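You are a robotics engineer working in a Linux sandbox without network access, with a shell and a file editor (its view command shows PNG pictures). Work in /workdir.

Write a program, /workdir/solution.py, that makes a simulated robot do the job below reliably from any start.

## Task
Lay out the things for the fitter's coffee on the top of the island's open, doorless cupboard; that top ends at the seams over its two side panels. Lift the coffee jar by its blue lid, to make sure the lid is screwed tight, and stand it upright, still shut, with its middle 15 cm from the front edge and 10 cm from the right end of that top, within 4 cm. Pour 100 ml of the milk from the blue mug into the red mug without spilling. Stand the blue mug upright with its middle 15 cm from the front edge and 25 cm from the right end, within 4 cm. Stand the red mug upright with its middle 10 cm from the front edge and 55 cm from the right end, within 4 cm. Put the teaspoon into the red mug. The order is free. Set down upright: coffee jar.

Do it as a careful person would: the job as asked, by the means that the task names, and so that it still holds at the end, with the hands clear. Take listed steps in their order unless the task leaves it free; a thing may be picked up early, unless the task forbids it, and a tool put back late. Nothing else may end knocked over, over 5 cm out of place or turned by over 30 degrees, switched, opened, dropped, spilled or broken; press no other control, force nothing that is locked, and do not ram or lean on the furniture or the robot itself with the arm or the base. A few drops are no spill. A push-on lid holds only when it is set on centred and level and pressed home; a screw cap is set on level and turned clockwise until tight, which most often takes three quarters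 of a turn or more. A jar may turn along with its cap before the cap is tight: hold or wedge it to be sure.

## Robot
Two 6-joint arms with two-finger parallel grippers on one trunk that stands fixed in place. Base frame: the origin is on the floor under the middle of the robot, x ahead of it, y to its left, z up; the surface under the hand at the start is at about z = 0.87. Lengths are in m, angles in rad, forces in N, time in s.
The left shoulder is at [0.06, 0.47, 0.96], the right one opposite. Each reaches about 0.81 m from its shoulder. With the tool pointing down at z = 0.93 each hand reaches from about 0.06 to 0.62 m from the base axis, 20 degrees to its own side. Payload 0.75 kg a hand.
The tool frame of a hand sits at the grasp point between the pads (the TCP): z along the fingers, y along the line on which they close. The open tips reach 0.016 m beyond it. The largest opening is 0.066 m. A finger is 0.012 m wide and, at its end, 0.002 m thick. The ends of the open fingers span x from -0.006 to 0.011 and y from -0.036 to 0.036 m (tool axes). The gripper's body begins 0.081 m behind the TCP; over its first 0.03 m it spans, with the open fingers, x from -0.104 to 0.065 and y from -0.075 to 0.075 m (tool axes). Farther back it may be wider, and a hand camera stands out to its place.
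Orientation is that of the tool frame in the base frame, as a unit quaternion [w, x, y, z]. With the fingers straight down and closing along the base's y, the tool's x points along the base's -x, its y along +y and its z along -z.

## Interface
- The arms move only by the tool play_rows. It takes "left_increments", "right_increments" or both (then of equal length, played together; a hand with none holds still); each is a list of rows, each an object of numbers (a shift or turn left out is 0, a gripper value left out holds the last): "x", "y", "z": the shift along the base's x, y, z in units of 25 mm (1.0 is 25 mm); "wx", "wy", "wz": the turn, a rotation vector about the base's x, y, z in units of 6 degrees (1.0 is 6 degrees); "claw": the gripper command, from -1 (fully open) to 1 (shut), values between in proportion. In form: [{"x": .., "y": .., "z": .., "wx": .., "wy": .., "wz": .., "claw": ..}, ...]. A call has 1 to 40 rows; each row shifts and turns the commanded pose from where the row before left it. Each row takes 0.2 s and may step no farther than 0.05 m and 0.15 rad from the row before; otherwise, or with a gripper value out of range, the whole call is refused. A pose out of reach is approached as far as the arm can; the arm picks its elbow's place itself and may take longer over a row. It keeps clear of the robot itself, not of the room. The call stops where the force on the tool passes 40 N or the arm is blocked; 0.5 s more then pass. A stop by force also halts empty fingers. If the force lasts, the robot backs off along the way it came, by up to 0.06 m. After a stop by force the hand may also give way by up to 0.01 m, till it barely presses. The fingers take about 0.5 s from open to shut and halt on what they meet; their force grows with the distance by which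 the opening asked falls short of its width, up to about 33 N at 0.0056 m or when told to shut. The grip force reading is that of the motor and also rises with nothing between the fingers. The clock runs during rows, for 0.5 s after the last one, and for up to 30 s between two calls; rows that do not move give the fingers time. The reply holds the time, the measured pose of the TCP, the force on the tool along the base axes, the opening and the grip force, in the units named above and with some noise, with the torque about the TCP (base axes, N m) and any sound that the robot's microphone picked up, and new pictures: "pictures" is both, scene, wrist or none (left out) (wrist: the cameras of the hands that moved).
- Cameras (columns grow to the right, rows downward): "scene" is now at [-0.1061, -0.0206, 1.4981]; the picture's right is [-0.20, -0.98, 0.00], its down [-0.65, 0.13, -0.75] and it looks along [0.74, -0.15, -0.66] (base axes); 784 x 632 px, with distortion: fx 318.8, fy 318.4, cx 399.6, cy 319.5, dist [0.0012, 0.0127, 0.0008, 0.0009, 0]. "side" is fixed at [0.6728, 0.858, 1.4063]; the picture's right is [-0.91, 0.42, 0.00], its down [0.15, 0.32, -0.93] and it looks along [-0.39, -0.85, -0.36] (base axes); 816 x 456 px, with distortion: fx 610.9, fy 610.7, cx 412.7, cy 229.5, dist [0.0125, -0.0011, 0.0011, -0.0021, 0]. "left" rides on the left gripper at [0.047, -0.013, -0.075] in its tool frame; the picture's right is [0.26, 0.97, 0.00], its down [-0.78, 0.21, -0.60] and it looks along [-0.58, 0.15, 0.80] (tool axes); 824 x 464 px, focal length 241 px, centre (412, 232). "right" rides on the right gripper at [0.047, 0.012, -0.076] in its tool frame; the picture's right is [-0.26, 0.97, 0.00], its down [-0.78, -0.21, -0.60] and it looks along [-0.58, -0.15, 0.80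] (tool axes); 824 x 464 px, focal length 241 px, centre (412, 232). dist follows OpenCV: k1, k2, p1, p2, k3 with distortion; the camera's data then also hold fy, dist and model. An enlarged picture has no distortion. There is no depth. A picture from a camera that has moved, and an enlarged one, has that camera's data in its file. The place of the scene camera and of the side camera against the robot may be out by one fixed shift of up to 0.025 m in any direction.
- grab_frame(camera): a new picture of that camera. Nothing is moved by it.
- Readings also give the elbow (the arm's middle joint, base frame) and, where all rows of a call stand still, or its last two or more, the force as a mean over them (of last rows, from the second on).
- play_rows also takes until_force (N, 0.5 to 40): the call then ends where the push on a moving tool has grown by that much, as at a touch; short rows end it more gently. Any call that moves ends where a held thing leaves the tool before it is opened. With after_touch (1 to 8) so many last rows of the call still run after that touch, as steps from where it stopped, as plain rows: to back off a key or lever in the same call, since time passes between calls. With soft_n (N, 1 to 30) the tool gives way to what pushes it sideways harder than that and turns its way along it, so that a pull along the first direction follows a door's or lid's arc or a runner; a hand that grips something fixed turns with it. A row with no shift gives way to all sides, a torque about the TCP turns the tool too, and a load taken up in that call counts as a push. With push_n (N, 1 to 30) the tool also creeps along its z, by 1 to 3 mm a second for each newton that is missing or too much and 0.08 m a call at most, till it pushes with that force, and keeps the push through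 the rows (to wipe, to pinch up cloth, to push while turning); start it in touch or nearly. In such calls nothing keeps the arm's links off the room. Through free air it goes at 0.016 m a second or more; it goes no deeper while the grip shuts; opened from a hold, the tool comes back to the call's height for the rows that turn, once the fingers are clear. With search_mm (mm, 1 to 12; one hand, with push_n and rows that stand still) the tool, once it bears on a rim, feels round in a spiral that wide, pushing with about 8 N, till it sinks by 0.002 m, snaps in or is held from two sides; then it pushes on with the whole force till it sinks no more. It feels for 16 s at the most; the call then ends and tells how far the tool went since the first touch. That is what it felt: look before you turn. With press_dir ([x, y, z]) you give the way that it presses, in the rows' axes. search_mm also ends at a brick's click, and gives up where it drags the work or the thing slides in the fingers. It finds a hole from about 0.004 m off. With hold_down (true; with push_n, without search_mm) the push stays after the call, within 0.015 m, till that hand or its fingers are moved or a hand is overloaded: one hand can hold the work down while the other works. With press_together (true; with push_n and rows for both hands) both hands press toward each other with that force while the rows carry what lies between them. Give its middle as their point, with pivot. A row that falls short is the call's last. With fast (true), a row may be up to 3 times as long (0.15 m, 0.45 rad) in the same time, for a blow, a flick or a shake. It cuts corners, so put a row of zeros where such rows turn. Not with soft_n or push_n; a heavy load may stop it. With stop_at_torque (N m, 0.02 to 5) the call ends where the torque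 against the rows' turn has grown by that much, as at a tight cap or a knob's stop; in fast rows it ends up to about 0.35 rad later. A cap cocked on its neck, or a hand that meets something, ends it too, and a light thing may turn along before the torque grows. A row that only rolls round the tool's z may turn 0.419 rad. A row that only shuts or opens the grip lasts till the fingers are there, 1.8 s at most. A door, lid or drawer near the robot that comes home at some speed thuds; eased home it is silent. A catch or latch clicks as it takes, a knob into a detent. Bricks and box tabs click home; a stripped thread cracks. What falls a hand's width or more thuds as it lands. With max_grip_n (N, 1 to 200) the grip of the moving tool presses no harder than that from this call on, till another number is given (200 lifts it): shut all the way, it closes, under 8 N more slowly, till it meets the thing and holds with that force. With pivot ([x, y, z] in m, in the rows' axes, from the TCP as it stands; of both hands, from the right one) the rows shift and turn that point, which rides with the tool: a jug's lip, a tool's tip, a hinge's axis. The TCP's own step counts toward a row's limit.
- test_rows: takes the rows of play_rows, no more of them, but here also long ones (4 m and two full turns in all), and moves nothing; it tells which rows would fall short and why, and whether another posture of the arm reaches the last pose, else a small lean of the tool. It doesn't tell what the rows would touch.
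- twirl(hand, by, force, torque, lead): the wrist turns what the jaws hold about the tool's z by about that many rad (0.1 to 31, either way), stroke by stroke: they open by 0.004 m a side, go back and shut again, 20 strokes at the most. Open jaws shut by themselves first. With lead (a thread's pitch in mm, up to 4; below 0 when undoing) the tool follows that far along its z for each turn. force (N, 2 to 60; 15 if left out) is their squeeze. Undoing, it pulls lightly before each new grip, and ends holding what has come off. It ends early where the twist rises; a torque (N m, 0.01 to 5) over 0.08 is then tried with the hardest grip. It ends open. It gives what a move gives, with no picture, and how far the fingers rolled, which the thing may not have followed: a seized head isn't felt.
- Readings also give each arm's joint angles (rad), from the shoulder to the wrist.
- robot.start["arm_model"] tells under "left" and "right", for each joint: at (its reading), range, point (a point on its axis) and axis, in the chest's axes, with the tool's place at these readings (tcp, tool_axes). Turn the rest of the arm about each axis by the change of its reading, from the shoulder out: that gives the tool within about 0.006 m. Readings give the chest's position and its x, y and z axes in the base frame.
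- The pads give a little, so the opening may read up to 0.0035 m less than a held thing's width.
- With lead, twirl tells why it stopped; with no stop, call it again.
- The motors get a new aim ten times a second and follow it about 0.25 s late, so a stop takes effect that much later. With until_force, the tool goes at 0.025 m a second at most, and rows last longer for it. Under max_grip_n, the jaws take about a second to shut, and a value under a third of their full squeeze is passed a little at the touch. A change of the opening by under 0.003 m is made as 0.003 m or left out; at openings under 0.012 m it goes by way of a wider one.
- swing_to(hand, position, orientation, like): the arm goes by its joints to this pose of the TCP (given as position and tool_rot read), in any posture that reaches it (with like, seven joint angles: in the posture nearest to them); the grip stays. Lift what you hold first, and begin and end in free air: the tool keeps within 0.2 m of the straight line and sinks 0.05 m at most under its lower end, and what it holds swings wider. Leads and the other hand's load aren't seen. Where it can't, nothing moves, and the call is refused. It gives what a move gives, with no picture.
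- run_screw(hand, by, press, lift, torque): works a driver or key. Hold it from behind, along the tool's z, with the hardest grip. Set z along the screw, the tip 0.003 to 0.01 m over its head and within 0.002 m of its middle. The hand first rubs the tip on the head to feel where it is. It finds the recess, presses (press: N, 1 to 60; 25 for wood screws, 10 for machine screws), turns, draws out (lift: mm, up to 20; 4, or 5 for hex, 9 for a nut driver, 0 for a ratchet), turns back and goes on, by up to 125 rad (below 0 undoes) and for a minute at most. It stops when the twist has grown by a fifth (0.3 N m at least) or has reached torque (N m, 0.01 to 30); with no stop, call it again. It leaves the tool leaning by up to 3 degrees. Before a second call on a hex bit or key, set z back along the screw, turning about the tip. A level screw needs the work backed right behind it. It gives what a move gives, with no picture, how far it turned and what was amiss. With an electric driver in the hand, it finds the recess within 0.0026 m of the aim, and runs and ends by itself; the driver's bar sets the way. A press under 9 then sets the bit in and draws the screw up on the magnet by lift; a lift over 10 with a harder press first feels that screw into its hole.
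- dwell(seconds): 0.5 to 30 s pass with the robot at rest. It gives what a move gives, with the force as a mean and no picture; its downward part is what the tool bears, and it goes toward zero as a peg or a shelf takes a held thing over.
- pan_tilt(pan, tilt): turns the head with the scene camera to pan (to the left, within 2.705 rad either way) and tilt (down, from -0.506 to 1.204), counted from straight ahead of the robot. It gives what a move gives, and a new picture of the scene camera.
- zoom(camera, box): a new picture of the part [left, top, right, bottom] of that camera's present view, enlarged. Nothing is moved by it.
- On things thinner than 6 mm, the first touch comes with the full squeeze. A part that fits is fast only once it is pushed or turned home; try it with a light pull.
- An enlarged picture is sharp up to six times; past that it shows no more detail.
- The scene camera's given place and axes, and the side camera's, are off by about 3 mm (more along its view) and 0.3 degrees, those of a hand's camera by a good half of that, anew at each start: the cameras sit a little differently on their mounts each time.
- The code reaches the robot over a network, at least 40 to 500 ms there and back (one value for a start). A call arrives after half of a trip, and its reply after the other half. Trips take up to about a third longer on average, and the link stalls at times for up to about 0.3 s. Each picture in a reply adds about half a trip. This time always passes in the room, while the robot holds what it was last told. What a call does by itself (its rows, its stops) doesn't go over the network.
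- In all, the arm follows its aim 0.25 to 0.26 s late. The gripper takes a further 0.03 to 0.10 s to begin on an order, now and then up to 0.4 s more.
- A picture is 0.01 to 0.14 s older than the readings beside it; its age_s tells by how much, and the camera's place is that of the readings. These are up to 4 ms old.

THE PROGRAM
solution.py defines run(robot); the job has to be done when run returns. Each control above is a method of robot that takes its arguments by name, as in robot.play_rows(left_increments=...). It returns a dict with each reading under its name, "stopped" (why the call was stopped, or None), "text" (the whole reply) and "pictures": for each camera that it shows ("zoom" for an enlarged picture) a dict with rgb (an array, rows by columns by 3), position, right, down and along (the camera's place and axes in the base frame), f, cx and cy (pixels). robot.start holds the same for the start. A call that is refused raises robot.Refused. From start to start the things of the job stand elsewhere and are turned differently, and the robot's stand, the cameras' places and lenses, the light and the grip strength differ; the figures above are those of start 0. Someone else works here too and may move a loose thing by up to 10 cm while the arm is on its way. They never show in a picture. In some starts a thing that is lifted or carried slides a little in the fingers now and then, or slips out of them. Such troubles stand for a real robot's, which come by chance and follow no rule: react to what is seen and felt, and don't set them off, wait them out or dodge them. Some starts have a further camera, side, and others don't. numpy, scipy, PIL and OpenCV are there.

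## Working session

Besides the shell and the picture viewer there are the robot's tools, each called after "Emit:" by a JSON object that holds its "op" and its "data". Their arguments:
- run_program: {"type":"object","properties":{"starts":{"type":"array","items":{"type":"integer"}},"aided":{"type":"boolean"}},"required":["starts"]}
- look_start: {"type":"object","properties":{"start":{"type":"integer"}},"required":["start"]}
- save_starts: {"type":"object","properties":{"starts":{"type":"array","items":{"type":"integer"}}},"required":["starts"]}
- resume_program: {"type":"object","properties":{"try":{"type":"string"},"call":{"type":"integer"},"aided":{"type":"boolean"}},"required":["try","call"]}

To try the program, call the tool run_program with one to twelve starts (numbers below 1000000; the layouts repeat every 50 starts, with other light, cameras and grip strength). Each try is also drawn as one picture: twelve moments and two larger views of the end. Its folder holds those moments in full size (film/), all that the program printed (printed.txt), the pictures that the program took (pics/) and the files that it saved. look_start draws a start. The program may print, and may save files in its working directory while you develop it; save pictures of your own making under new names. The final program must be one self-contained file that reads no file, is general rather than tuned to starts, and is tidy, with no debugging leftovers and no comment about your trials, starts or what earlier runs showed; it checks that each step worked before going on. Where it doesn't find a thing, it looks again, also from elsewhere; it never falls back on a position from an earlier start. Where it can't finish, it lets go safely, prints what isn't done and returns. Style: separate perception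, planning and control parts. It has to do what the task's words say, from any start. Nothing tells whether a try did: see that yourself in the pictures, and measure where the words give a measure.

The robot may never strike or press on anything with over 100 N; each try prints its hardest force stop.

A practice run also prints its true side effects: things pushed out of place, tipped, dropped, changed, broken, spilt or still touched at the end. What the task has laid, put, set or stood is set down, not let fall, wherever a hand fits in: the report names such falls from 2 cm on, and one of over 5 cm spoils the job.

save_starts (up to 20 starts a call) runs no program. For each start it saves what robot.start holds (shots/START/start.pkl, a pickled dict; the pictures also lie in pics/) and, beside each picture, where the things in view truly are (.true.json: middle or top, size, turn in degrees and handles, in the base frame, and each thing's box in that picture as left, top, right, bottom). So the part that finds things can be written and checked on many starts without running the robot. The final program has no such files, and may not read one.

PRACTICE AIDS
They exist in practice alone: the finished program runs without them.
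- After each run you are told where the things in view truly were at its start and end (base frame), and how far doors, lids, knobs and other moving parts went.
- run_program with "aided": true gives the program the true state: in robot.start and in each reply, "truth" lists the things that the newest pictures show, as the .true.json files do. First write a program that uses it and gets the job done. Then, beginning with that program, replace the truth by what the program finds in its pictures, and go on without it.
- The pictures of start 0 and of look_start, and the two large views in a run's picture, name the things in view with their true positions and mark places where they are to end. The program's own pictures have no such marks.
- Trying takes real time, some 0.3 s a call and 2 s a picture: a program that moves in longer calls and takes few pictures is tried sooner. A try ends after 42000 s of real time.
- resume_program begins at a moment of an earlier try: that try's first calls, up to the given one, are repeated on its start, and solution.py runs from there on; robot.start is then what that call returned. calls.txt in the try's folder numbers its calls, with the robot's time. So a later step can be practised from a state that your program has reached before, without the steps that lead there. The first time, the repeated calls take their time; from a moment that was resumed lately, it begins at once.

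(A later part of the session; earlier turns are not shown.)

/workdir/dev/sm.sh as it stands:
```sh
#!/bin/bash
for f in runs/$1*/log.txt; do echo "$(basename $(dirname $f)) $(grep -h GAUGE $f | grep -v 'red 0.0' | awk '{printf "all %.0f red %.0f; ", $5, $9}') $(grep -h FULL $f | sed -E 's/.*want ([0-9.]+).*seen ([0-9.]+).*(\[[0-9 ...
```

Emit:
{"op": "run_program", "data": {"starts": [113,163], "aided": true}}

```text
start 113: the program ran to its end; ended at 477 s after 281 calls; force stops 0; side effects: none; picture: runs/037_start113/film.png
truly, at the start (base frame, m): coffee jar middle [0.407, -0.164, 0.951], turned -162.0 degrees; island open cupboard top top [0.35, -0.125, 0.87], turned -90.0 degrees; mug middle [0.301, 0.155, 0.917], turned 170.0 degrees; mug middle [0.33, 0.024, 0.917], turned 111.0 degrees; teaspoon middle [0.266, -0.232, 0.877], turned 135.0 degrees; lid middle [0.407, -0.164, 1.023], turned -162.0 degrees; tool battery middle [0.486, 0.398, 0.908], turned -86.0 degrees; last cleat screw middle [0.52, 0.59, 0.926], slid to 0.0 (shut 0.0, open 0.018); battery two release catch middle [0.492, 0.341, 0.908], turned to -0.0 degrees (shut 0.0, open 12.0); middle cleat screw middle [0.52, 0.71, 0.926], slid to 0.0 (shut 0.0, open 0.018); cordless drill middle [0.602, 0.419, 0.903], turned -86.0 degrees; cordless drill trigger middle [0.614, 0.391, 0.902], slid to -0.0 (shut 0.0, open 0.009); cleat panel middle [0.56, 0.71, 0.889], turned -90.0 degrees
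truly, at the end (base frame, m): coffee jar middle [0.358, -0.353, 0.951], turned -177.0 degrees; island open cupboard top top [0.35, -0.125, 0.87], turned -90.0 degrees; mug middle [0.362, -0.213, 0.917], turned -50.0 degrees; mug middle [0.309, 0.106, 0.917], turned 108.0 degrees; teaspoon middle [0.316, 0.105, 0.938], turned -93.0 degrees; lid middle [0.358, -0.353, 1.023], turned -177.0 degrees; tool battery middle [0.486, 0.398, 0.908], turned -86.0 degrees; battery two release catch middle [0.492, 0.341, 0.908], turned to -0.0 degrees (shut 0.0, open 12.0); long spirit level middle [0.549, -0.561, 0.898], turned 92.0 degrees; middle cleat screw middle [0.52, 0.71, 0.926], slid to 0.0 (shut 0.0, open 0.018); cordless drill middle [0.602, 0.419, 0.903], turned -86.0 degrees; cleat panel middle [0.56, 0.71, 0.889], turned -90.0 degrees; cordless drill trigger middle [0.614, 0.391, 0.902], slid to -0.0 (shut 0.0, open 0.009)
truly, parts that move: last cleat screw slides from 0 (shut) to 18 (open) mm: 0 at the start, 0 to 0 on the way, 0 at the end; battery two release catch turns from 0 (shut) to 12 (open) degrees: -0 at the start, -0 to -0 on the way, -0 at the end; middle cleat screw slides from 0 (shut) to 18 (open) mm: 0 at the start, 0 to 0 on the way, 0 at the end; cordless drill trigger slides from 0 (shut) to 9 (open) mm: -0 at the start, -0 to -0 on the way, -0 at the end; cordless drill chuck turns from 0 (shut) to 360 (open) degrees: -0 at the start, -0 to -0 on the way, -0 at the end
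While standing the red mug in its place: the red mug is not where it was seen.
While pouring the milk: the blue mug has slid in the fingers and has to be taken anew.
The coffee things are laid out.

start 163: the program ran to its end; ended at 368 s after 222 calls; force stops 0; side effects: none; picture: runs/037_start163/film.png
truly, at the start (base frame, m): coffee jar middle [0.407, -0.164, 0.951], turned -162.0 degrees; island open cupboard top top [0.35, -0.125, 0.87], turned -90.0 degrees; mug middle [0.301, 0.155, 0.917], turned 170.0 degrees; mug middle [0.33, 0.024, 0.917], turned 111.0 degrees; teaspoon middle [0.266, -0.232, 0.877], turned 135.0 degrees; lid middle [0.407, -0.164, 1.023], turned -162.0 degrees; tool battery middle [0.486, 0.398, 0.908], turned -86.0 degrees; battery two release catch middle [0.492, 0.341, 0.908], turned to -0.0 degrees (shut 0.0, open 12.0); cordless drill middle [0.602, 0.418, 0.903], turned -86.0 degrees; cordless drill trigger middle [0.614, 0.391, 0.902], slid to -0.0 (shut 0.0, open 0.009); cleat panel middle [0.56, 0.71, 0.889], turned -90.0 degrees
truly, at the end (base frame, m): coffee jar middle [0.354, -0.353, 0.951], turned -176.0 degrees; island open cupboard top top [0.35, -0.125, 0.87], turned -90.0 degrees; mug middle [0.365, -0.209, 0.917], turned -41.0 degrees; mug middle [0.305, 0.107, 0.917], turned 118.0 degrees; teaspoon middle [0.314, 0.11, 0.939], turned -97.0 degrees; lid middle [0.354, -0.353, 1.023], turned -176.0 degrees; tool battery middle [0.486, 0.398, 0.908], turned -86.0 degrees; last cleat screw middle [0.52, 0.59, 0.926], slid to 0.0 (shut 0.0, open 0.018); battery two release catch middle [0.492, 0.341, 0.908], turned to -0.0 degrees (shut 0.0, open 12.0); long spirit level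 middle [0.549, -0.562, 0.898], turned 92.0 degrees; cordless drill middle [0.602, 0.418, 0.903], turned -86.0 degrees; cleat panel middle [0.56, 0.71, 0.889], turned -90.0 degrees; cordless drill trigger middle [0.614, 0.391, 0.902], slid to -0.0 (shut 0.0, open 0.009)
truly, parts that move: battery two release catch turns from 0 (shut) to 12 (open) degrees: -0 at the start, -0 to -0 on the way, -0 at the end; cordless drill trigger slides from 0 (shut) to 9 (open) mm: -0 at the start, -0 to -0 on the way, -0 at the end; last cleat screw slides from 0 (shut) to 18 (open) mm: 0 at the start, 0 to 0 on the way, 0 at the end; cordless drill chuck turns from 0 (shut) to 360 (open) degrees: -0 at the start, -0 to -0 on the way, -0 at the end
The coffee things are laid out.
```

```bash
cd /workdir; ls runs | tail -4; diff -r dev/src dev/src_bak_ctx10a | wc -l; dev/sm.sh 037; tail -c 300 solution.py
```

```text
036_start125
036_start129
037_start113
037_start163
41
037_start113 all 162 red 105;  want 72.8 seen 73.6 true [73, 0] HELD 0.54  standing 1.00 0.80  force 0 plans 9
037_start163 all 162 red 107;  want 72.8 seen 73.5 true [74, 0] HELD 0.34  standing 1.00 0.80  force 0 plans 7
0 = print
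def print(*a, **k):
    _print0(*a, **k)
    if 'file' not in k: log('PRINT', *a)
_run0 = run
def run(robot):
    try: _run0(_Proxy(robot))
    finally:
        _pickle.dump(_S['looks'], open('looks.pkl', 'wb'))
        if _CFG['record']: _pickle.dump(_S['rec'], open('replies.pkl', 'wb'))
```

View /workdir/runs/037_start113/film.png

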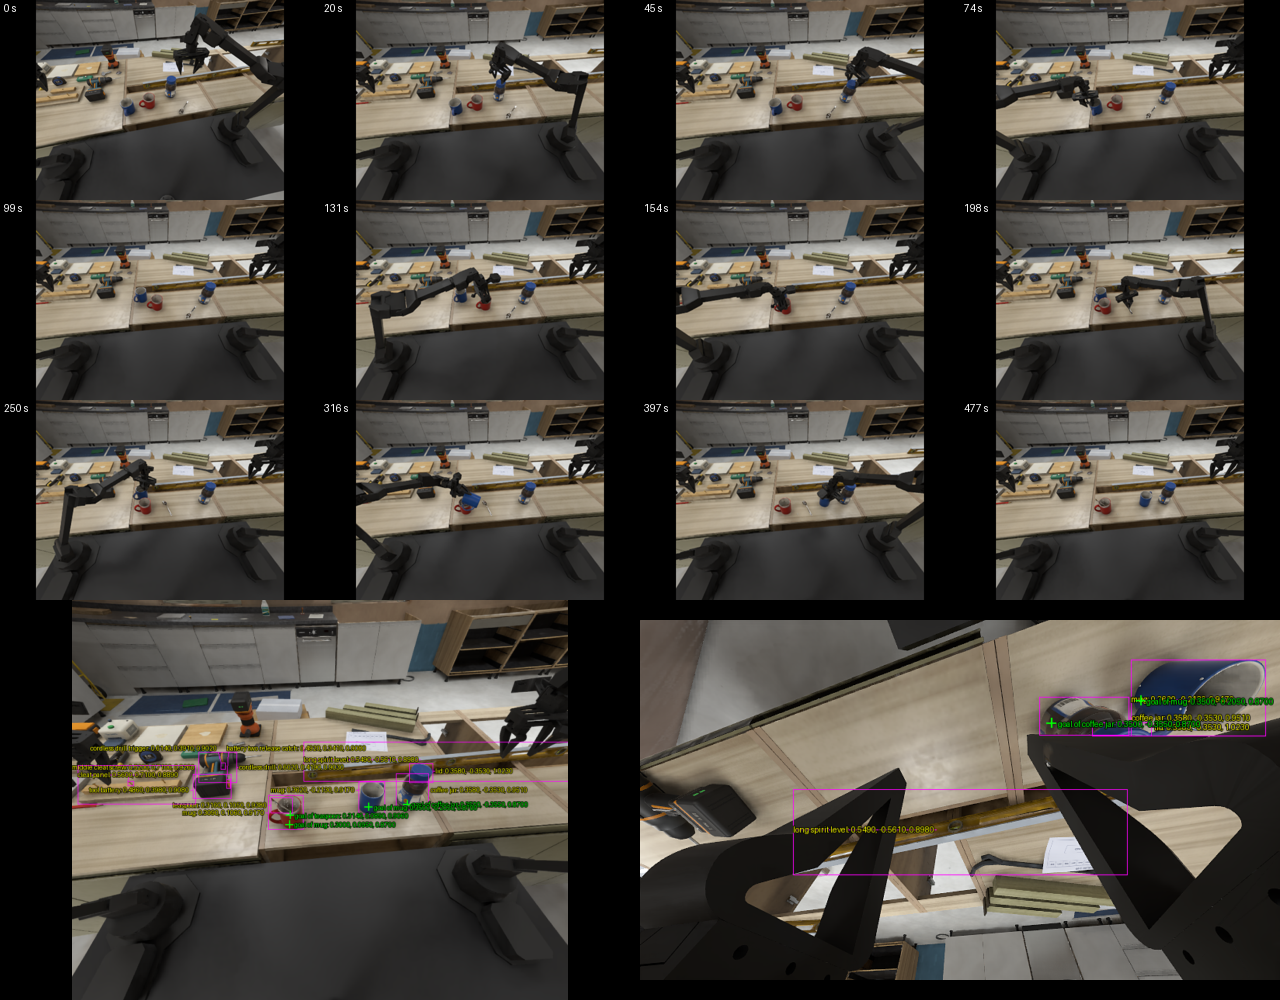

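Emit:
{"op": "run_program", "data": {"starts": [150,153,154,160,161,164,166,167,168,171,175,178], "aided": true}}

```text
start 150: the program ran to its end; ended at 362 s after 207 calls; force stops 0; side effects: none; picture: runs/038_start150/film.png
truly, at the start (base frame, m): coffee jar middle [0.467, -0.248, 0.951], turned 162.0 degrees; island open cupboard top top [0.4, -0.125, 0.87], turned -90.0 degrees; mug middle [0.473, 0.097, 0.917], turned 5.0 degrees; mug middle [0.474, -0.031, 0.917], turned 69.0 degrees; teaspoon middle [0.305, -0.058, 0.877], turned -88.0 degrees; lid middle [0.467, -0.248, 1.023], turned 162.0 degrees; tool battery middle [0.536, 0.398, 0.908], turned -86.0 degrees; battery two release catch middle [0.542, 0.341, 0.908], turned to -0.0 degrees (shut 0.0, open 12.0); last cleat screw middle [0.57, 0.59, 0.926], slid to 0.0 (shut 0.0, open 0.018)
truly, at the end (base frame, m): coffee jar middle [0.402, -0.353, 0.951], turned 131.0 degrees; island open cupboard top top [0.4, -0.125, 0.87], turned -90.0 degrees; mug middle [0.408, -0.209, 0.917], turned -89.0 degrees; mug middle [0.351, 0.105, 0.917], turned 89.0 degrees; teaspoon middle [0.35, 0.108, 0.94], turned -96.0 degrees; lid middle [0.402, -0.353, 1.023], turned 131.0 degrees; tool battery middle [0.536, 0.398, 0.908], turned -86.0 degrees; battery two release catch middle [0.542, 0.341, 0.908], turned to -0.0 degrees (shut 0.0, open 12.0); long spirit level middle [0.599, -0.561, 0.898], turned 92.0 degrees
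truly, parts that move: battery two release catch turns from 0 (shut) to 12 (open) degrees: -0 at the start, -0 to -0 on the way, -0 at the end; last cleat screw slides from 0 (shut) to 18 (open) mm: 0 at the start, 0 to 0 on the way, 0 at the end; cordless drill trigger slides from 0 (shut) to 9 (open) mm: -0 at the start, -0 to -0 on the way, -0 at the end; cordless drill chuck turns from 0 (shut) to 360 (open) degrees: -0 at the start, -0 to -0 on the way, -0 at the end
The coffee things are laid out.

start 153: the program ran to its end; ended at 430 s after 254 calls; force stops 0; side effects: none; picture: runs/038_start153/film.png
truly, at the start (base frame, m): coffee jar middle [0.498, -0.189, 0.951], turned 38.0 degrees; island open cupboard top top [0.45, -0.025, 0.87], turned -90.0 degrees; mug middle [0.499, 0.224, 0.917], turned 160.0 degrees; mug middle [0.511, 0.072, 0.917], turned -29.0 degrees; teaspoon middle [0.399, -0.066, 0.877], turned -23.0 degrees; lid middle [0.498, -0.189, 1.023], turned 38.0 degrees
truly, at the end (base frame, m): coffee jar middle [0.456, -0.253, 0.951], turned 39.0 degrees; island open cupboard top top [0.45, -0.025, 0.87], turned -90.0 degrees; mug middle [0.465, -0.103, 0.917], turned -11.0 degrees; mug middle [0.394, 0.206, 0.917], turned 89.0 degrees; teaspoon middle [0.413, 0.19, 0.939], turned 179.0 degrees; lid middle [0.456, -0.253, 1.023], turned 39.0 degrees; tool battery middle [0.586, 0.498, 0.908], turned -86.0 degrees; battery two release catch middle [0.592, 0.441, 0.908], turned to -0.0 degrees (shut 0.0, open 12.0)
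truly, parts that move: battery two release catch turns from 0 (shut) to 12 (open) degrees: -0 at the start, -0 to -0 on the way, -0 at the end; cordless drill chuck turns from 0 (shut) to 360 (open) degrees: -0 at the start, -0 to -0 on the way, -0 at the end; cordless drill trigger slides from 0 (shut) to 9 (open) mm: -0 at the start, -0 to -0 on the way, -0 at the end
While pouring the milk: the blue mug can't be seen over the red one.
While putting the spoon into the red mug: the teaspoon may have been moved.
The coffee things are laid out.

start 154: the program ran to its end; ended at 484 s after 314 calls; force stops 0; side effects: none; picture: runs/038_start154/film.png
truly, at the start (base frame, m): coffee jar middle [0.498, -0.249, 0.951], turned -80.0 degrees; island open cupboard top top [0.4, -0.025, 0.87], turned -90.0 degrees; mug middle [0.445, 0.214, 0.917], turned 9.0 degrees; mug middle [0.378, 0.103, 0.917], turned -179.0 degrees; teaspoon middle [0.359, -0.1, 0.877], turned 124.0 degrees; lid middle [0.498, -0.249, 1.023], turned -80.0 degrees
truly, at the end (base frame, m): coffee jar middle [0.406, -0.25, 0.951], turned -80.0 degrees; island open cupboard top top [0.4, -0.025, 0.87], turned -90.0 degrees; mug middle [0.411, -0.106, 0.917], turned -70.0 degrees; mug middle [0.345, 0.207, 0.917], turned 153.0 degrees; teaspoon middle [0.367, 0.18, 0.939], turned 101.0 degrees; lid middle [0.406, -0.25, 1.023], turned -80.0 degrees; tool battery middle [0.536, 0.498, 0.908], turned -86.0 degrees; battery two release catch middle [0.542, 0.441, 0.908], turned to -0.0 degrees (shut 0.0, open 12.0); last cleat screw middle [0.57, 0.69, 0.926], slid to 0.0 (shut 0.0, open 0.018); long spirit level middle [0.599, -0.462, 0.898], turned 92.0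 degrees
truly, parts that move: battery two release catch turns from 0 (shut) to 12 (open) degrees: -0 at the start, -0 to -0 on the way, -0 at the end; last cleat screw slides from 0 (shut) to 18 (open) mm: 0 at the start, 0 to 0 on the way, 0 at the end; cordless drill chuck turns from 0 (shut) to 360 (open) degrees: -0 at the start, -0 to -0 on the way, -0 at the end; cordless drill trigger slides from 0 (shut) to 9 (open) mm: -0 at the start, -0 to -0 on the way, -0 at the end
While putting the spoon into the red mug: the spoon has swung in the fingers and has to be taken anew.
While putting the spoon into the red mug: the spoon's bowl can't be seen under the fingers.
The coffee things are laid out.

start 160: the program ran to its end; ended at 419 s after 231 calls; force stops 0; side effects: none; picture: runs/038_start160/film.png
truly, at the start (base frame, m): coffee jar middle [0.465, -0.302, 0.951], turned 164.0 degrees; island open cupboard top top [0.4, -0.125, 0.87], turned -90.0 degrees; mug middle [0.412, 0.04, 0.917], turned 0.0 degrees; mug middle [0.405, -0.078, 0.917], turned -156.0 degrees; teaspoon middle [0.299, -0.278, 0.877], turned 68.0 degrees; lid middle [0.465, -0.302, 1.023], turned 164.0 degrees; tool battery middle [0.536, 0.398, 0.908], turned -86.0 degrees; battery two release catch middle [0.542, 0.341, 0.908], turned to -0.0 degrees (shut 0.0, open 12.0); middle cleat screw middle [0.57, 0.71, 0.926], slid to 0.0 (shut 0.0, open 0.018)
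truly, at the end (base frame, m): coffee jar middle [0.408, -0.354, 0.951], turned 162.0 degrees; island open cupboard top top [0.4, -0.125, 0.87], turned -90.0 degrees; mug middle [0.414, -0.21, 0.917], turned -45.0 degrees; mug middle [0.35, 0.092, 0.917], turned -146.0 degrees; teaspoon middle [0.365, 0.12, 0.939], turned -102.0 degrees; lid middle [0.408, -0.354, 1.023], turned 162.0 degrees; tool battery middle [0.536, 0.398, 0.908], turned -86.0 degrees; battery two release catch middle [0.542, 0.341, 0.908], turned to -0.0 degrees (shut 0.0, open 12.0); long spirit level middle [0.599, -0.562, 0.898], turned 92.0 degrees; middle cleat screw middle [0.57, 0.71, 0.926], slid to 0.0 (shut 0.0, open 0.018)
truly, parts that move: battery two release catch turns from 0 (shut) to 12 (open) degrees: -0 at the start, -0 to -0 on the way, -0 at the end; middle cleat screw slides from 0 (shut) to 18 (open) mm: 0 at the start, 0 to 0 on the way, 0 at the end; cordless drill chuck turns from 0 (shut) to 360 (open) degrees: -0 at the start, -0 to -0 on the way, -0 at the end; cordless drill trigger slides from 0 (shut) to 9 (open) mm: -0 at the start, -0 to -0 on the way, -0 at the end
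While standing the red mug in its place: something was moved.
While putting the spoon into the red mug: something was moved.
The coffee things are laid out.

start 161: the program ran to its end; ended at 412 s after 211 calls; force stops 0; side effects: none; picture: runs/038_start161/film.png
truly, at the start (base frame, m): coffee jar middle [0.443, -0.169, 0.951], turned 129.0 degrees; island open cupboard top top [0.4, -0.075, 0.87], turned -90.0 degrees; mug middle [0.455, 0.172, 0.917], turned 126.0 degrees; mug middle [0.44, 0.006, 0.917], turned 66.0 degrees; teaspoon middle [0.3, -0.092, 0.877], turned -65.0 degrees; lid middle [0.443, -0.169, 1.023], turned 129.0 degrees; tool battery middle [0.536, 0.448, 0.908], turned -86.0 degrees; battery two release catch middle [0.542, 0.391, 0.908], turned to -0.0 degrees (shut 0.0, open 12.0)
truly, at the end (base frame, m): coffee jar middle [0.404, -0.3, 0.951], turned 114.0 degrees; island open cupboard top top [0.4, -0.075, 0.87], turned -90.0 degrees; mug middle [0.407, -0.16, 0.917], turned -77.0 degrees; mug middle [0.36, 0.158, 0.917], turned 77.0 degrees; teaspoon middle [0.367, 0.127, 0.938], turned 140.0 degrees; lid middle [0.404, -0.3, 1.023], turned 114.0 degrees; tool battery middle [0.536, 0.448, 0.908], turned -86.0 degrees; battery two release catch middle [0.542, 0.391, 0.908], turned to -0.0 degrees (shut 0.0, open 12.0); long spirit level middle [0.599, -0.511, 0.898], turned 92.0 degrees
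truly, parts that move: battery two release catch turns from 0 (shut) to 12 (open) degrees: -0 at the start, -0 to -0 on the way, -0 at the end; cordless drill trigger slides from 0 (shut) to 9 (open) mm: -0 at the start, -0 to -0 on the way, -0 at the end; cordless drill chuck turns from 0 (shut) to 360 (open) degrees: -0 at the start, -0 to -0 on the way, -0 at the end
While laying the spoon ready: the teaspoon is not where it was seen.
The coffee things are laid out.

start 164: the program ran to its end; ended at 393 s after 227 calls; force stops 0; side effects: none; picture: runs/038_start164/film.png
truly, at the start (base frame, m): coffee jar middle [0.503, -0.152, 0.951], turned 169.0 degrees; island open cupboard top top [0.4, -0.025, 0.87], turned -90.0 degrees; mug middle [0.411, 0.238, 0.917], turned 53.0 degrees; mug middle [0.449, 0.085, 0.917], turned 14.0 degrees; teaspoon middle [0.338, -0.08, 0.877], turned -72.0 degrees; lid middle [0.503, -0.152, 1.023], turned 169.0 degrees
truly, at the end (base frame, m): coffee jar middle [0.41, -0.251, 0.951], turned 169.0 degrees; island open cupboard top top [0.4, -0.025, 0.87], turned -90.0 degrees; mug middle [0.412, -0.112, 0.917], turned -48.0 degrees; mug middle [0.356, 0.202, 0.917], turned 109.0 degrees; teaspoon middle [0.355, 0.166, 0.94], turned 82.0 degrees; lid middle [0.41, -0.251, 1.023], turned 169.0 degrees; tool battery middle [0.536, 0.498, 0.908], turned -86.0 degrees; battery two release catch middle [0.542, 0.441, 0.908], turned to -0.0 degrees (shut 0.0, open 12.0); last cleat screw middle [0.57, 0.69, 0.926], slid to 0.0 (shut 0.0, open 0.018); long spirit level middle [0.599, -0.462, 0.898], turned 92.0 degrees
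truly, parts that move: battery two release catch turns from 0 (shut) to 12 (open) degrees: -0 at the start, -0 to -0 on the way, -0 at the end; last cleat screw slides from 0 (shut) to 18 (open) mm: 0 at the start, 0 to 0 on the way, 0 at the end; cordless drill trigger slides from 0 (shut) to 9 (open) mm: -0 at the start, -0 to -0 on the way, -0 at the end; cordless drill chuck turns from 0 (shut) to 360 (open) degrees: -0 at the start, -0 to -0 on the way, -0 at the end
While laying the spoon ready: the teaspoon is not where it was seen.
While laying the spoon ready: the spoon lies the other way round.
The coffee things are laid out.

start 166: the program ran to its end; ended at 423 s after 266 calls; force stops 0; side effects: none; picture: runs/038_start166/film.png
truly, at the start (base frame, m): coffee jar middle [0.495, -0.243, 0.951], turned -133.0 degrees; island open cupboard top top [0.4, -0.125, 0.87], turned -90.0 degrees; mug middle [0.402, 0.09, 0.917], turned 180.0 degrees; mug middle [0.46, -0.083, 0.917], turned 165.0 degrees; teaspoon middle [0.308, -0.201, 0.877], turned 122.0 degrees; lid middle [0.495, -0.243, 1.023], turned -133.0 degrees; tool battery middle [0.536, 0.398, 0.908], turned -86.0 degrees; battery two release catch middle [0.542, 0.341, 0.908], turned to -0.0 degrees (shut 0.0, open 12.0)
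truly, at the end (base frame, m): coffee jar middle [0.404, -0.35, 0.951], turned -148.0 degrees; island open cupboard top top [0.4, -0.125, 0.87], turned -90.0 degrees; mug middle [0.406, -0.21, 0.917], turned -90.0 degrees; mug middle [0.345, 0.107, 0.917], turned 151.0 degrees; teaspoon middle [0.365, 0.119, 0.94], turned -101.0 degrees; lid middle [0.404, -0.35, 1.023], turned -148.0 degrees; tool battery middle [0.536, 0.398, 0.908], turned -86.0 degrees; last cleat screw middle [0.57, 0.59, 0.926], slid to 0.0 (shut 0.0, open 0.018); battery two release catch middle [0.542, 0.341, 0.908], turned to -0.0 degrees (shut 0.0, open 12.0); long spirit level middle [0.599, -0.562, 0.898], turned 92.0 degrees; middle cleat screw middle [0.57, 0.71, 0.926], slid to 0.0 (shut 0.0, open 0.018)
truly, parts that move: battery two release catch turns from 0 (shut) to 12 (open) degrees: -0 at the start, -0 to -0 on the way, -0 at the end; last cleat screw slides from 0 (shut) to 18 (open) mm: 0 at the start, 0 to 0 on the way, 0 at the end; middle cleat screw slides from 0 (shut) to 18 (open) mm: 0 at the start, 0 to 0 on the way, 0 at the end; cordless drill chuck turns from 0 (shut) to 360 (open) degrees: -0 at the start, -0 to -0 on the way, -0 at the end; cordless drill trigger slides from 0 (shut) to 9 (open) mm: -0 at the start, -0 to -0 on the way, -0 at the end; cordless drill direction switch slides from 0 (shut) to 14 (open) mm: 0 at the start, 0 to 0 on the way, 0 at the end
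The coffee things are laid out.

start 167: the program ran to its end; ended at 351 s after 208 calls; force stops 0; side effects: none; picture: runs/038_start167/film.png
truly, at the start (base frame, m): coffee jar middle [0.451, -0.094, 0.951], turned 166.0 degrees; island open cupboard top top [0.45, -0.075, 0.87], turned -90.0 degrees; mug middle [0.511, 0.137, 0.917], turned -10.0 degrees; mug middle [0.504, 0.017, 0.917], turned -1.0 degrees; teaspoon middle [0.336, -0.107, 0.877], turned 98.0 degrees; lid middle [0.451, -0.094, 1.023], turned 166.0 degrees
truly, at the end (base frame, m): coffee jar middle [0.454, -0.303, 0.951], turned 155.0 degrees; island open cupboard top top [0.45, -0.075, 0.87], turned -90.0 degrees; mug middle [0.452, -0.16, 0.917], turned -113.0 degrees; mug middle [0.415, 0.157, 0.917], turned 44.0 degrees; teaspoon middle [0.417, 0.135, 0.939], turned 162.0 degrees; lid middle [0.454, -0.303, 1.023], turned 155.0 degrees; tool battery middle [0.586, 0.448, 0.908], turned -86.0 degrees; battery two release catch middle [0.592, 0.391, 0.908], turned to -0.0 degrees (shut 0.0, open 12.0)
truly, parts that move: battery two release catch turns from 0 (shut) to 12 (open) degrees: -0 at the start, -0 to -0 on the way, -0 at the end; last cleat screw slides from 0 (shut) to 18 (open) mm: 0 at the start, 0 to 0 on the way, 0 at the end; cordless drill chuck turns from 0 (shut) to 360 (open) degrees: -0 at the start, -0 to -0 on the way, -0 at the end; cordless drill trigger slides from 0 (shut) to 9 (open) mm: -0 at the start, -0 to -0 on the way, -0 at the end
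The coffee things are laid out.

start 168: the program ran to its end; ended at 570 s after 289 calls; force stops 0; side effects: none; picture: runs/038_start168/film.png
truly, at the start (base frame, m): coffee jar middle [0.48, -0.054, 0.951], turned -46.0 degrees; island open cupboard top top [0.45, -0.025, 0.87], turned -90.0 degrees; mug middle [0.465, 0.244, 0.917], turned -147.0 degrees; mug middle [0.495, 0.093, 0.917], turned -1.0 degrees; teaspoon middle [0.331, 0.014, 0.877], turned -81.0 degrees; lid middle [0.48, -0.054, 1.023], turned -46.0 degrees
truly, at the end (base frame, m): coffee jar middle [0.456, -0.252, 0.951], turned -61.0 degrees; island open cupboard top top [0.45, -0.025, 0.87], turned -90.0 degrees; mug middle [0.46, -0.102, 0.917], turned -16.0 degrees; mug middle [0.406, 0.202, 0.917], turned 105.0 degrees; teaspoon middle [0.402, 0.166, 0.94], turned 72.0 degrees; lid middle [0.456, -0.252, 1.023], turned -61.0 degrees; tool battery middle [0.586, 0.498, 0.908], turned -86.0 degrees; battery two release catch middle [0.592, 0.441, 0.908], turned to -0.0 degrees (shut 0.0, open 12.0)
truly, parts that move: battery two release catch turns from 0 (shut) to 12 (open) degrees: -0 at the start, -0 to -0 on the way, -0 at the end; cordless drill chuck turns from 0 (shut) to 360 (open) degrees: -0 at the start, -0 to -0 on the way, -0 at the end; cordless drill trigger slides from 0 (shut) to 9 (open) mm: -0 at the start, -0 to -0 on the way, -0 at the end
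While putting the spoon into the red mug: the spoon can't be seen in the red mug.
While putting the spoon into the red mug: the teaspoon can't be found.
While putting the spoon into the red mug: the teaspoon can't be found.
While putting the spoon into the red mug: the teaspoon can't be found.
Not done: putting the spoon into the red mug.

start 171: the program ran to its end; ended at 584 s after 333 calls; force stops 0; side effects: none; picture: runs/038_start171/film.png
truly, at the start (base frame, m): coffee jar middle [0.492, -0.079, 0.951], turned -174.0 degrees; island open cupboard top top [0.4, -0.075, 0.87], turned -90.0 degrees; mug middle [0.323, 0.203, 0.917], turned 76.0 degrees; mug middle [0.358, 0.014, 0.917], turned -147.0 degrees; teaspoon middle [0.336, -0.156, 0.877], turned -24.0 degrees; lid middle [0.492, -0.079, 1.023], turned -174.0 degrees
truly, at the end (base frame, m): coffee jar middle [0.408, -0.303, 0.951], turned 176.0 degrees; island open cupboard top top [0.4, -0.075, 0.87], turned -90.0 degrees; mug middle [0.412, -0.16, 0.917], turned -61.0 degrees; mug middle [0.354, 0.15, 0.917], turned 135.0 degrees; teaspoon middle [0.354, 0.122, 0.939], turned 72.0 degrees; lid middle [0.408, -0.303, 1.023], turned 176.0 degrees; tool battery middle [0.536, 0.448, 0.908], turned -86.0 degrees; battery two release catch middle [0.542, 0.391, 0.908], turned to -0.0 degrees (shut 0.0, open 12.0); last cleat screw middle [0.57, 0.64, 0.926], slid to 0.0 (shut 0.0, open 0.018); long spirit level middle [0.599, -0.512, 0.898], turned 92.0 degrees
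truly, parts that move: battery two release catch turns from 0 (shut) to 12 (open) degrees: -0 at the start, -0 to -0 on the way, -0 at the end; last cleat screw slides from 0 (shut) to 18 (open) mm: 0 at the start, 0 to 0 on the way, 0 at the end; cordless drill chuck turns from 0 (shut) to 360 (open) degrees: -0 at the start, -0 to -0 on the way, -0 at the end; cordless drill trigger slides from 0 (shut) to 9 (open) mm: -0 at the start, -0 to -0 on the way, -0 at the end; cordless drill direction switch slides from 0 (shut) to 14 (open) mm: 0 at the start, 0 to 0 on the way, 0 at the end
While laying the spoon ready: the teaspoon may have been moved.
While laying the spoon ready: the fingers missed the teaspoon or have it askew.
While laying the spoon ready: the fingers missed the teaspoon or have it askew.
The coffee things are laid out.

start 175: the program ran to its end; ended at 426 s after 217 calls; force stops 0; side effects: none; picture: runs/038_start175/film.png
truly, at the start (base frame, m): coffee jar middle [0.489, -0.126, 0.951], turned 56.0 degrees; island open cupboard top top [0.4, -0.025, 0.87], turned -90.0 degrees; mug middle [0.363, 0.21, 0.917], turned 113.0 degrees; mug middle [0.389, 0.057, 0.917], turned 160.0 degrees; teaspoon middle [0.318, -0.1, 0.877], turned 65.0 degrees; lid middle [0.489, -0.126, 1.023], turned 56.0 degrees; tool battery middle [0.536, 0.498, 0.908], turned -86.0 degrees; battery two release catch middle [0.542, 0.441, 0.908], turned to -0.0 degrees (shut 0.0, open 12.0); last cleat screw middle [0.57, 0.69, 0.926], slid to 0.0 (shut 0.0, open 0.018)
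truly, at the end (base frame, m): coffee jar middle [0.408, -0.254, 0.951], turned 55.0 degrees; island open cupboard top top [0.4, -0.025, 0.87], turned -90.0 degrees; mug middle [0.405, -0.117, 0.917], turned -93.0 degrees; mug middle [0.351, 0.205, 0.917], turned 137.0 degrees; teaspoon middle [0.375, 0.183, 0.937], turned 125.0 degrees; lid middle [0.408, -0.254, 1.023], turned 55.0 degrees; tool battery middle [0.536, 0.498, 0.908], turned -86.0 degrees; battery two release catch middle [0.542, 0.441, 0.908], turned to -0.0 degrees (shut 0.0, open 12.0); last cleat screw middle [0.57, 0.69, 0.926], slid to 0.0 (shut 0.0, open 0.018); long spirit level middle [0.599, -0.462, 0.898], turned 92.0 degrees
truly, parts that move: battery two release catch turns from 0 (shut) to 12 (open) degrees: -0 at the start, -0 to -0 on the way, -0 at the end; last cleat screw slides from 0 (shut) to 18 (open) mm: 0 at the start, 0 to 0 on the way, 0 at the end; cordless drill chuck turns from 0 (shut) to 360 (open) degrees: -0 at the start, -0 to -0 on the way, -0 at the end; cordless drill trigger slides from 0 (shut) to 9 (open) mm: -0 at the start, -0 to -0 on the way, -0 at the end; cordless drill direction switch slides from 0 (shut) to 14 (open) mm: 0 at the start, 0 to 0 on the way, 0 at the end
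The coffee things are laid out.

start 178: the program ran to its end; ended at 317 s after 203 calls; force stops 0; side effects: none; picture: runs/038_start178/film.png
truly, at the start (base frame, m): coffee jar middle [0.434, -0.198, 0.951], turned -64.0 degrees; island open cupboard top top [0.4, -0.075, 0.87], turned -90.0 degrees; mug middle [0.448, 0.135, 0.917], turned -24.0 degrees; mug middle [0.44, 0.0, 0.917], turned -17.0 degrees; teaspoon middle [0.385, -0.093, 0.877], turned 5.0 degrees; lid middle [0.434, -0.198, 1.023], turned -64.0 degrees; tool battery middle [0.536, 0.448, 0.908], turned -86.0 degrees; battery two release catch middle [0.542, 0.391, 0.908], turned to -0.0 degrees (shut 0.0, open 12.0); last cleat screw middle [0.57, 0.64, 0.926], slid to 0.0 (shut 0.0, open 0.018)
truly, at the end (base frame, m): coffee jar middle [0.403, -0.301, 0.951], turned -84.0 degrees; island open cupboard top top [0.4, -0.075, 0.87], turned -90.0 degrees; mug middle [0.404, -0.16, 0.917], turned -106.0 degrees; mug middle [0.352, 0.154, 0.917], turned 31.0 degrees; teaspoon middle [0.358, 0.147, 0.94], turned 168.0 degrees; lid middle [0.403, -0.301, 1.023], turned -84.0 degrees; tool battery middle [0.536, 0.448, 0.908], turned -86.0 degrees; battery two release catch middle [0.542, 0.391, 0.908], turned to -0.0 degrees (shut 0.0, open 12.0); last cleat screw middle [0.57, 0.64, 0.926], slid to 0.0 (shut 0.0, open 0.018); long spirit level middle [0.599, -0.511, 0.898], turned 92.0 degrees
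truly, parts that move: battery two release catch turns from 0 (shut) to 12 (open) degrees: -0 at the start, -0 to -0 on the way, -0 at the end; last cleat screw slides from 0 (shut) to 18 (open) mm: 0 at the start, 0 to 0 on the way, 0 at the end; cordless drill trigger slides from 0 (shut) to 9 (open) mm: -0 at the start, -0 to -0 on the way, -0 at the end; cordless drill chuck turns from 0 (shut) to 360 (open) degrees: -0 at the start, -0 to -0 on the way, -0 at the end
The coffee things are laid out.
```

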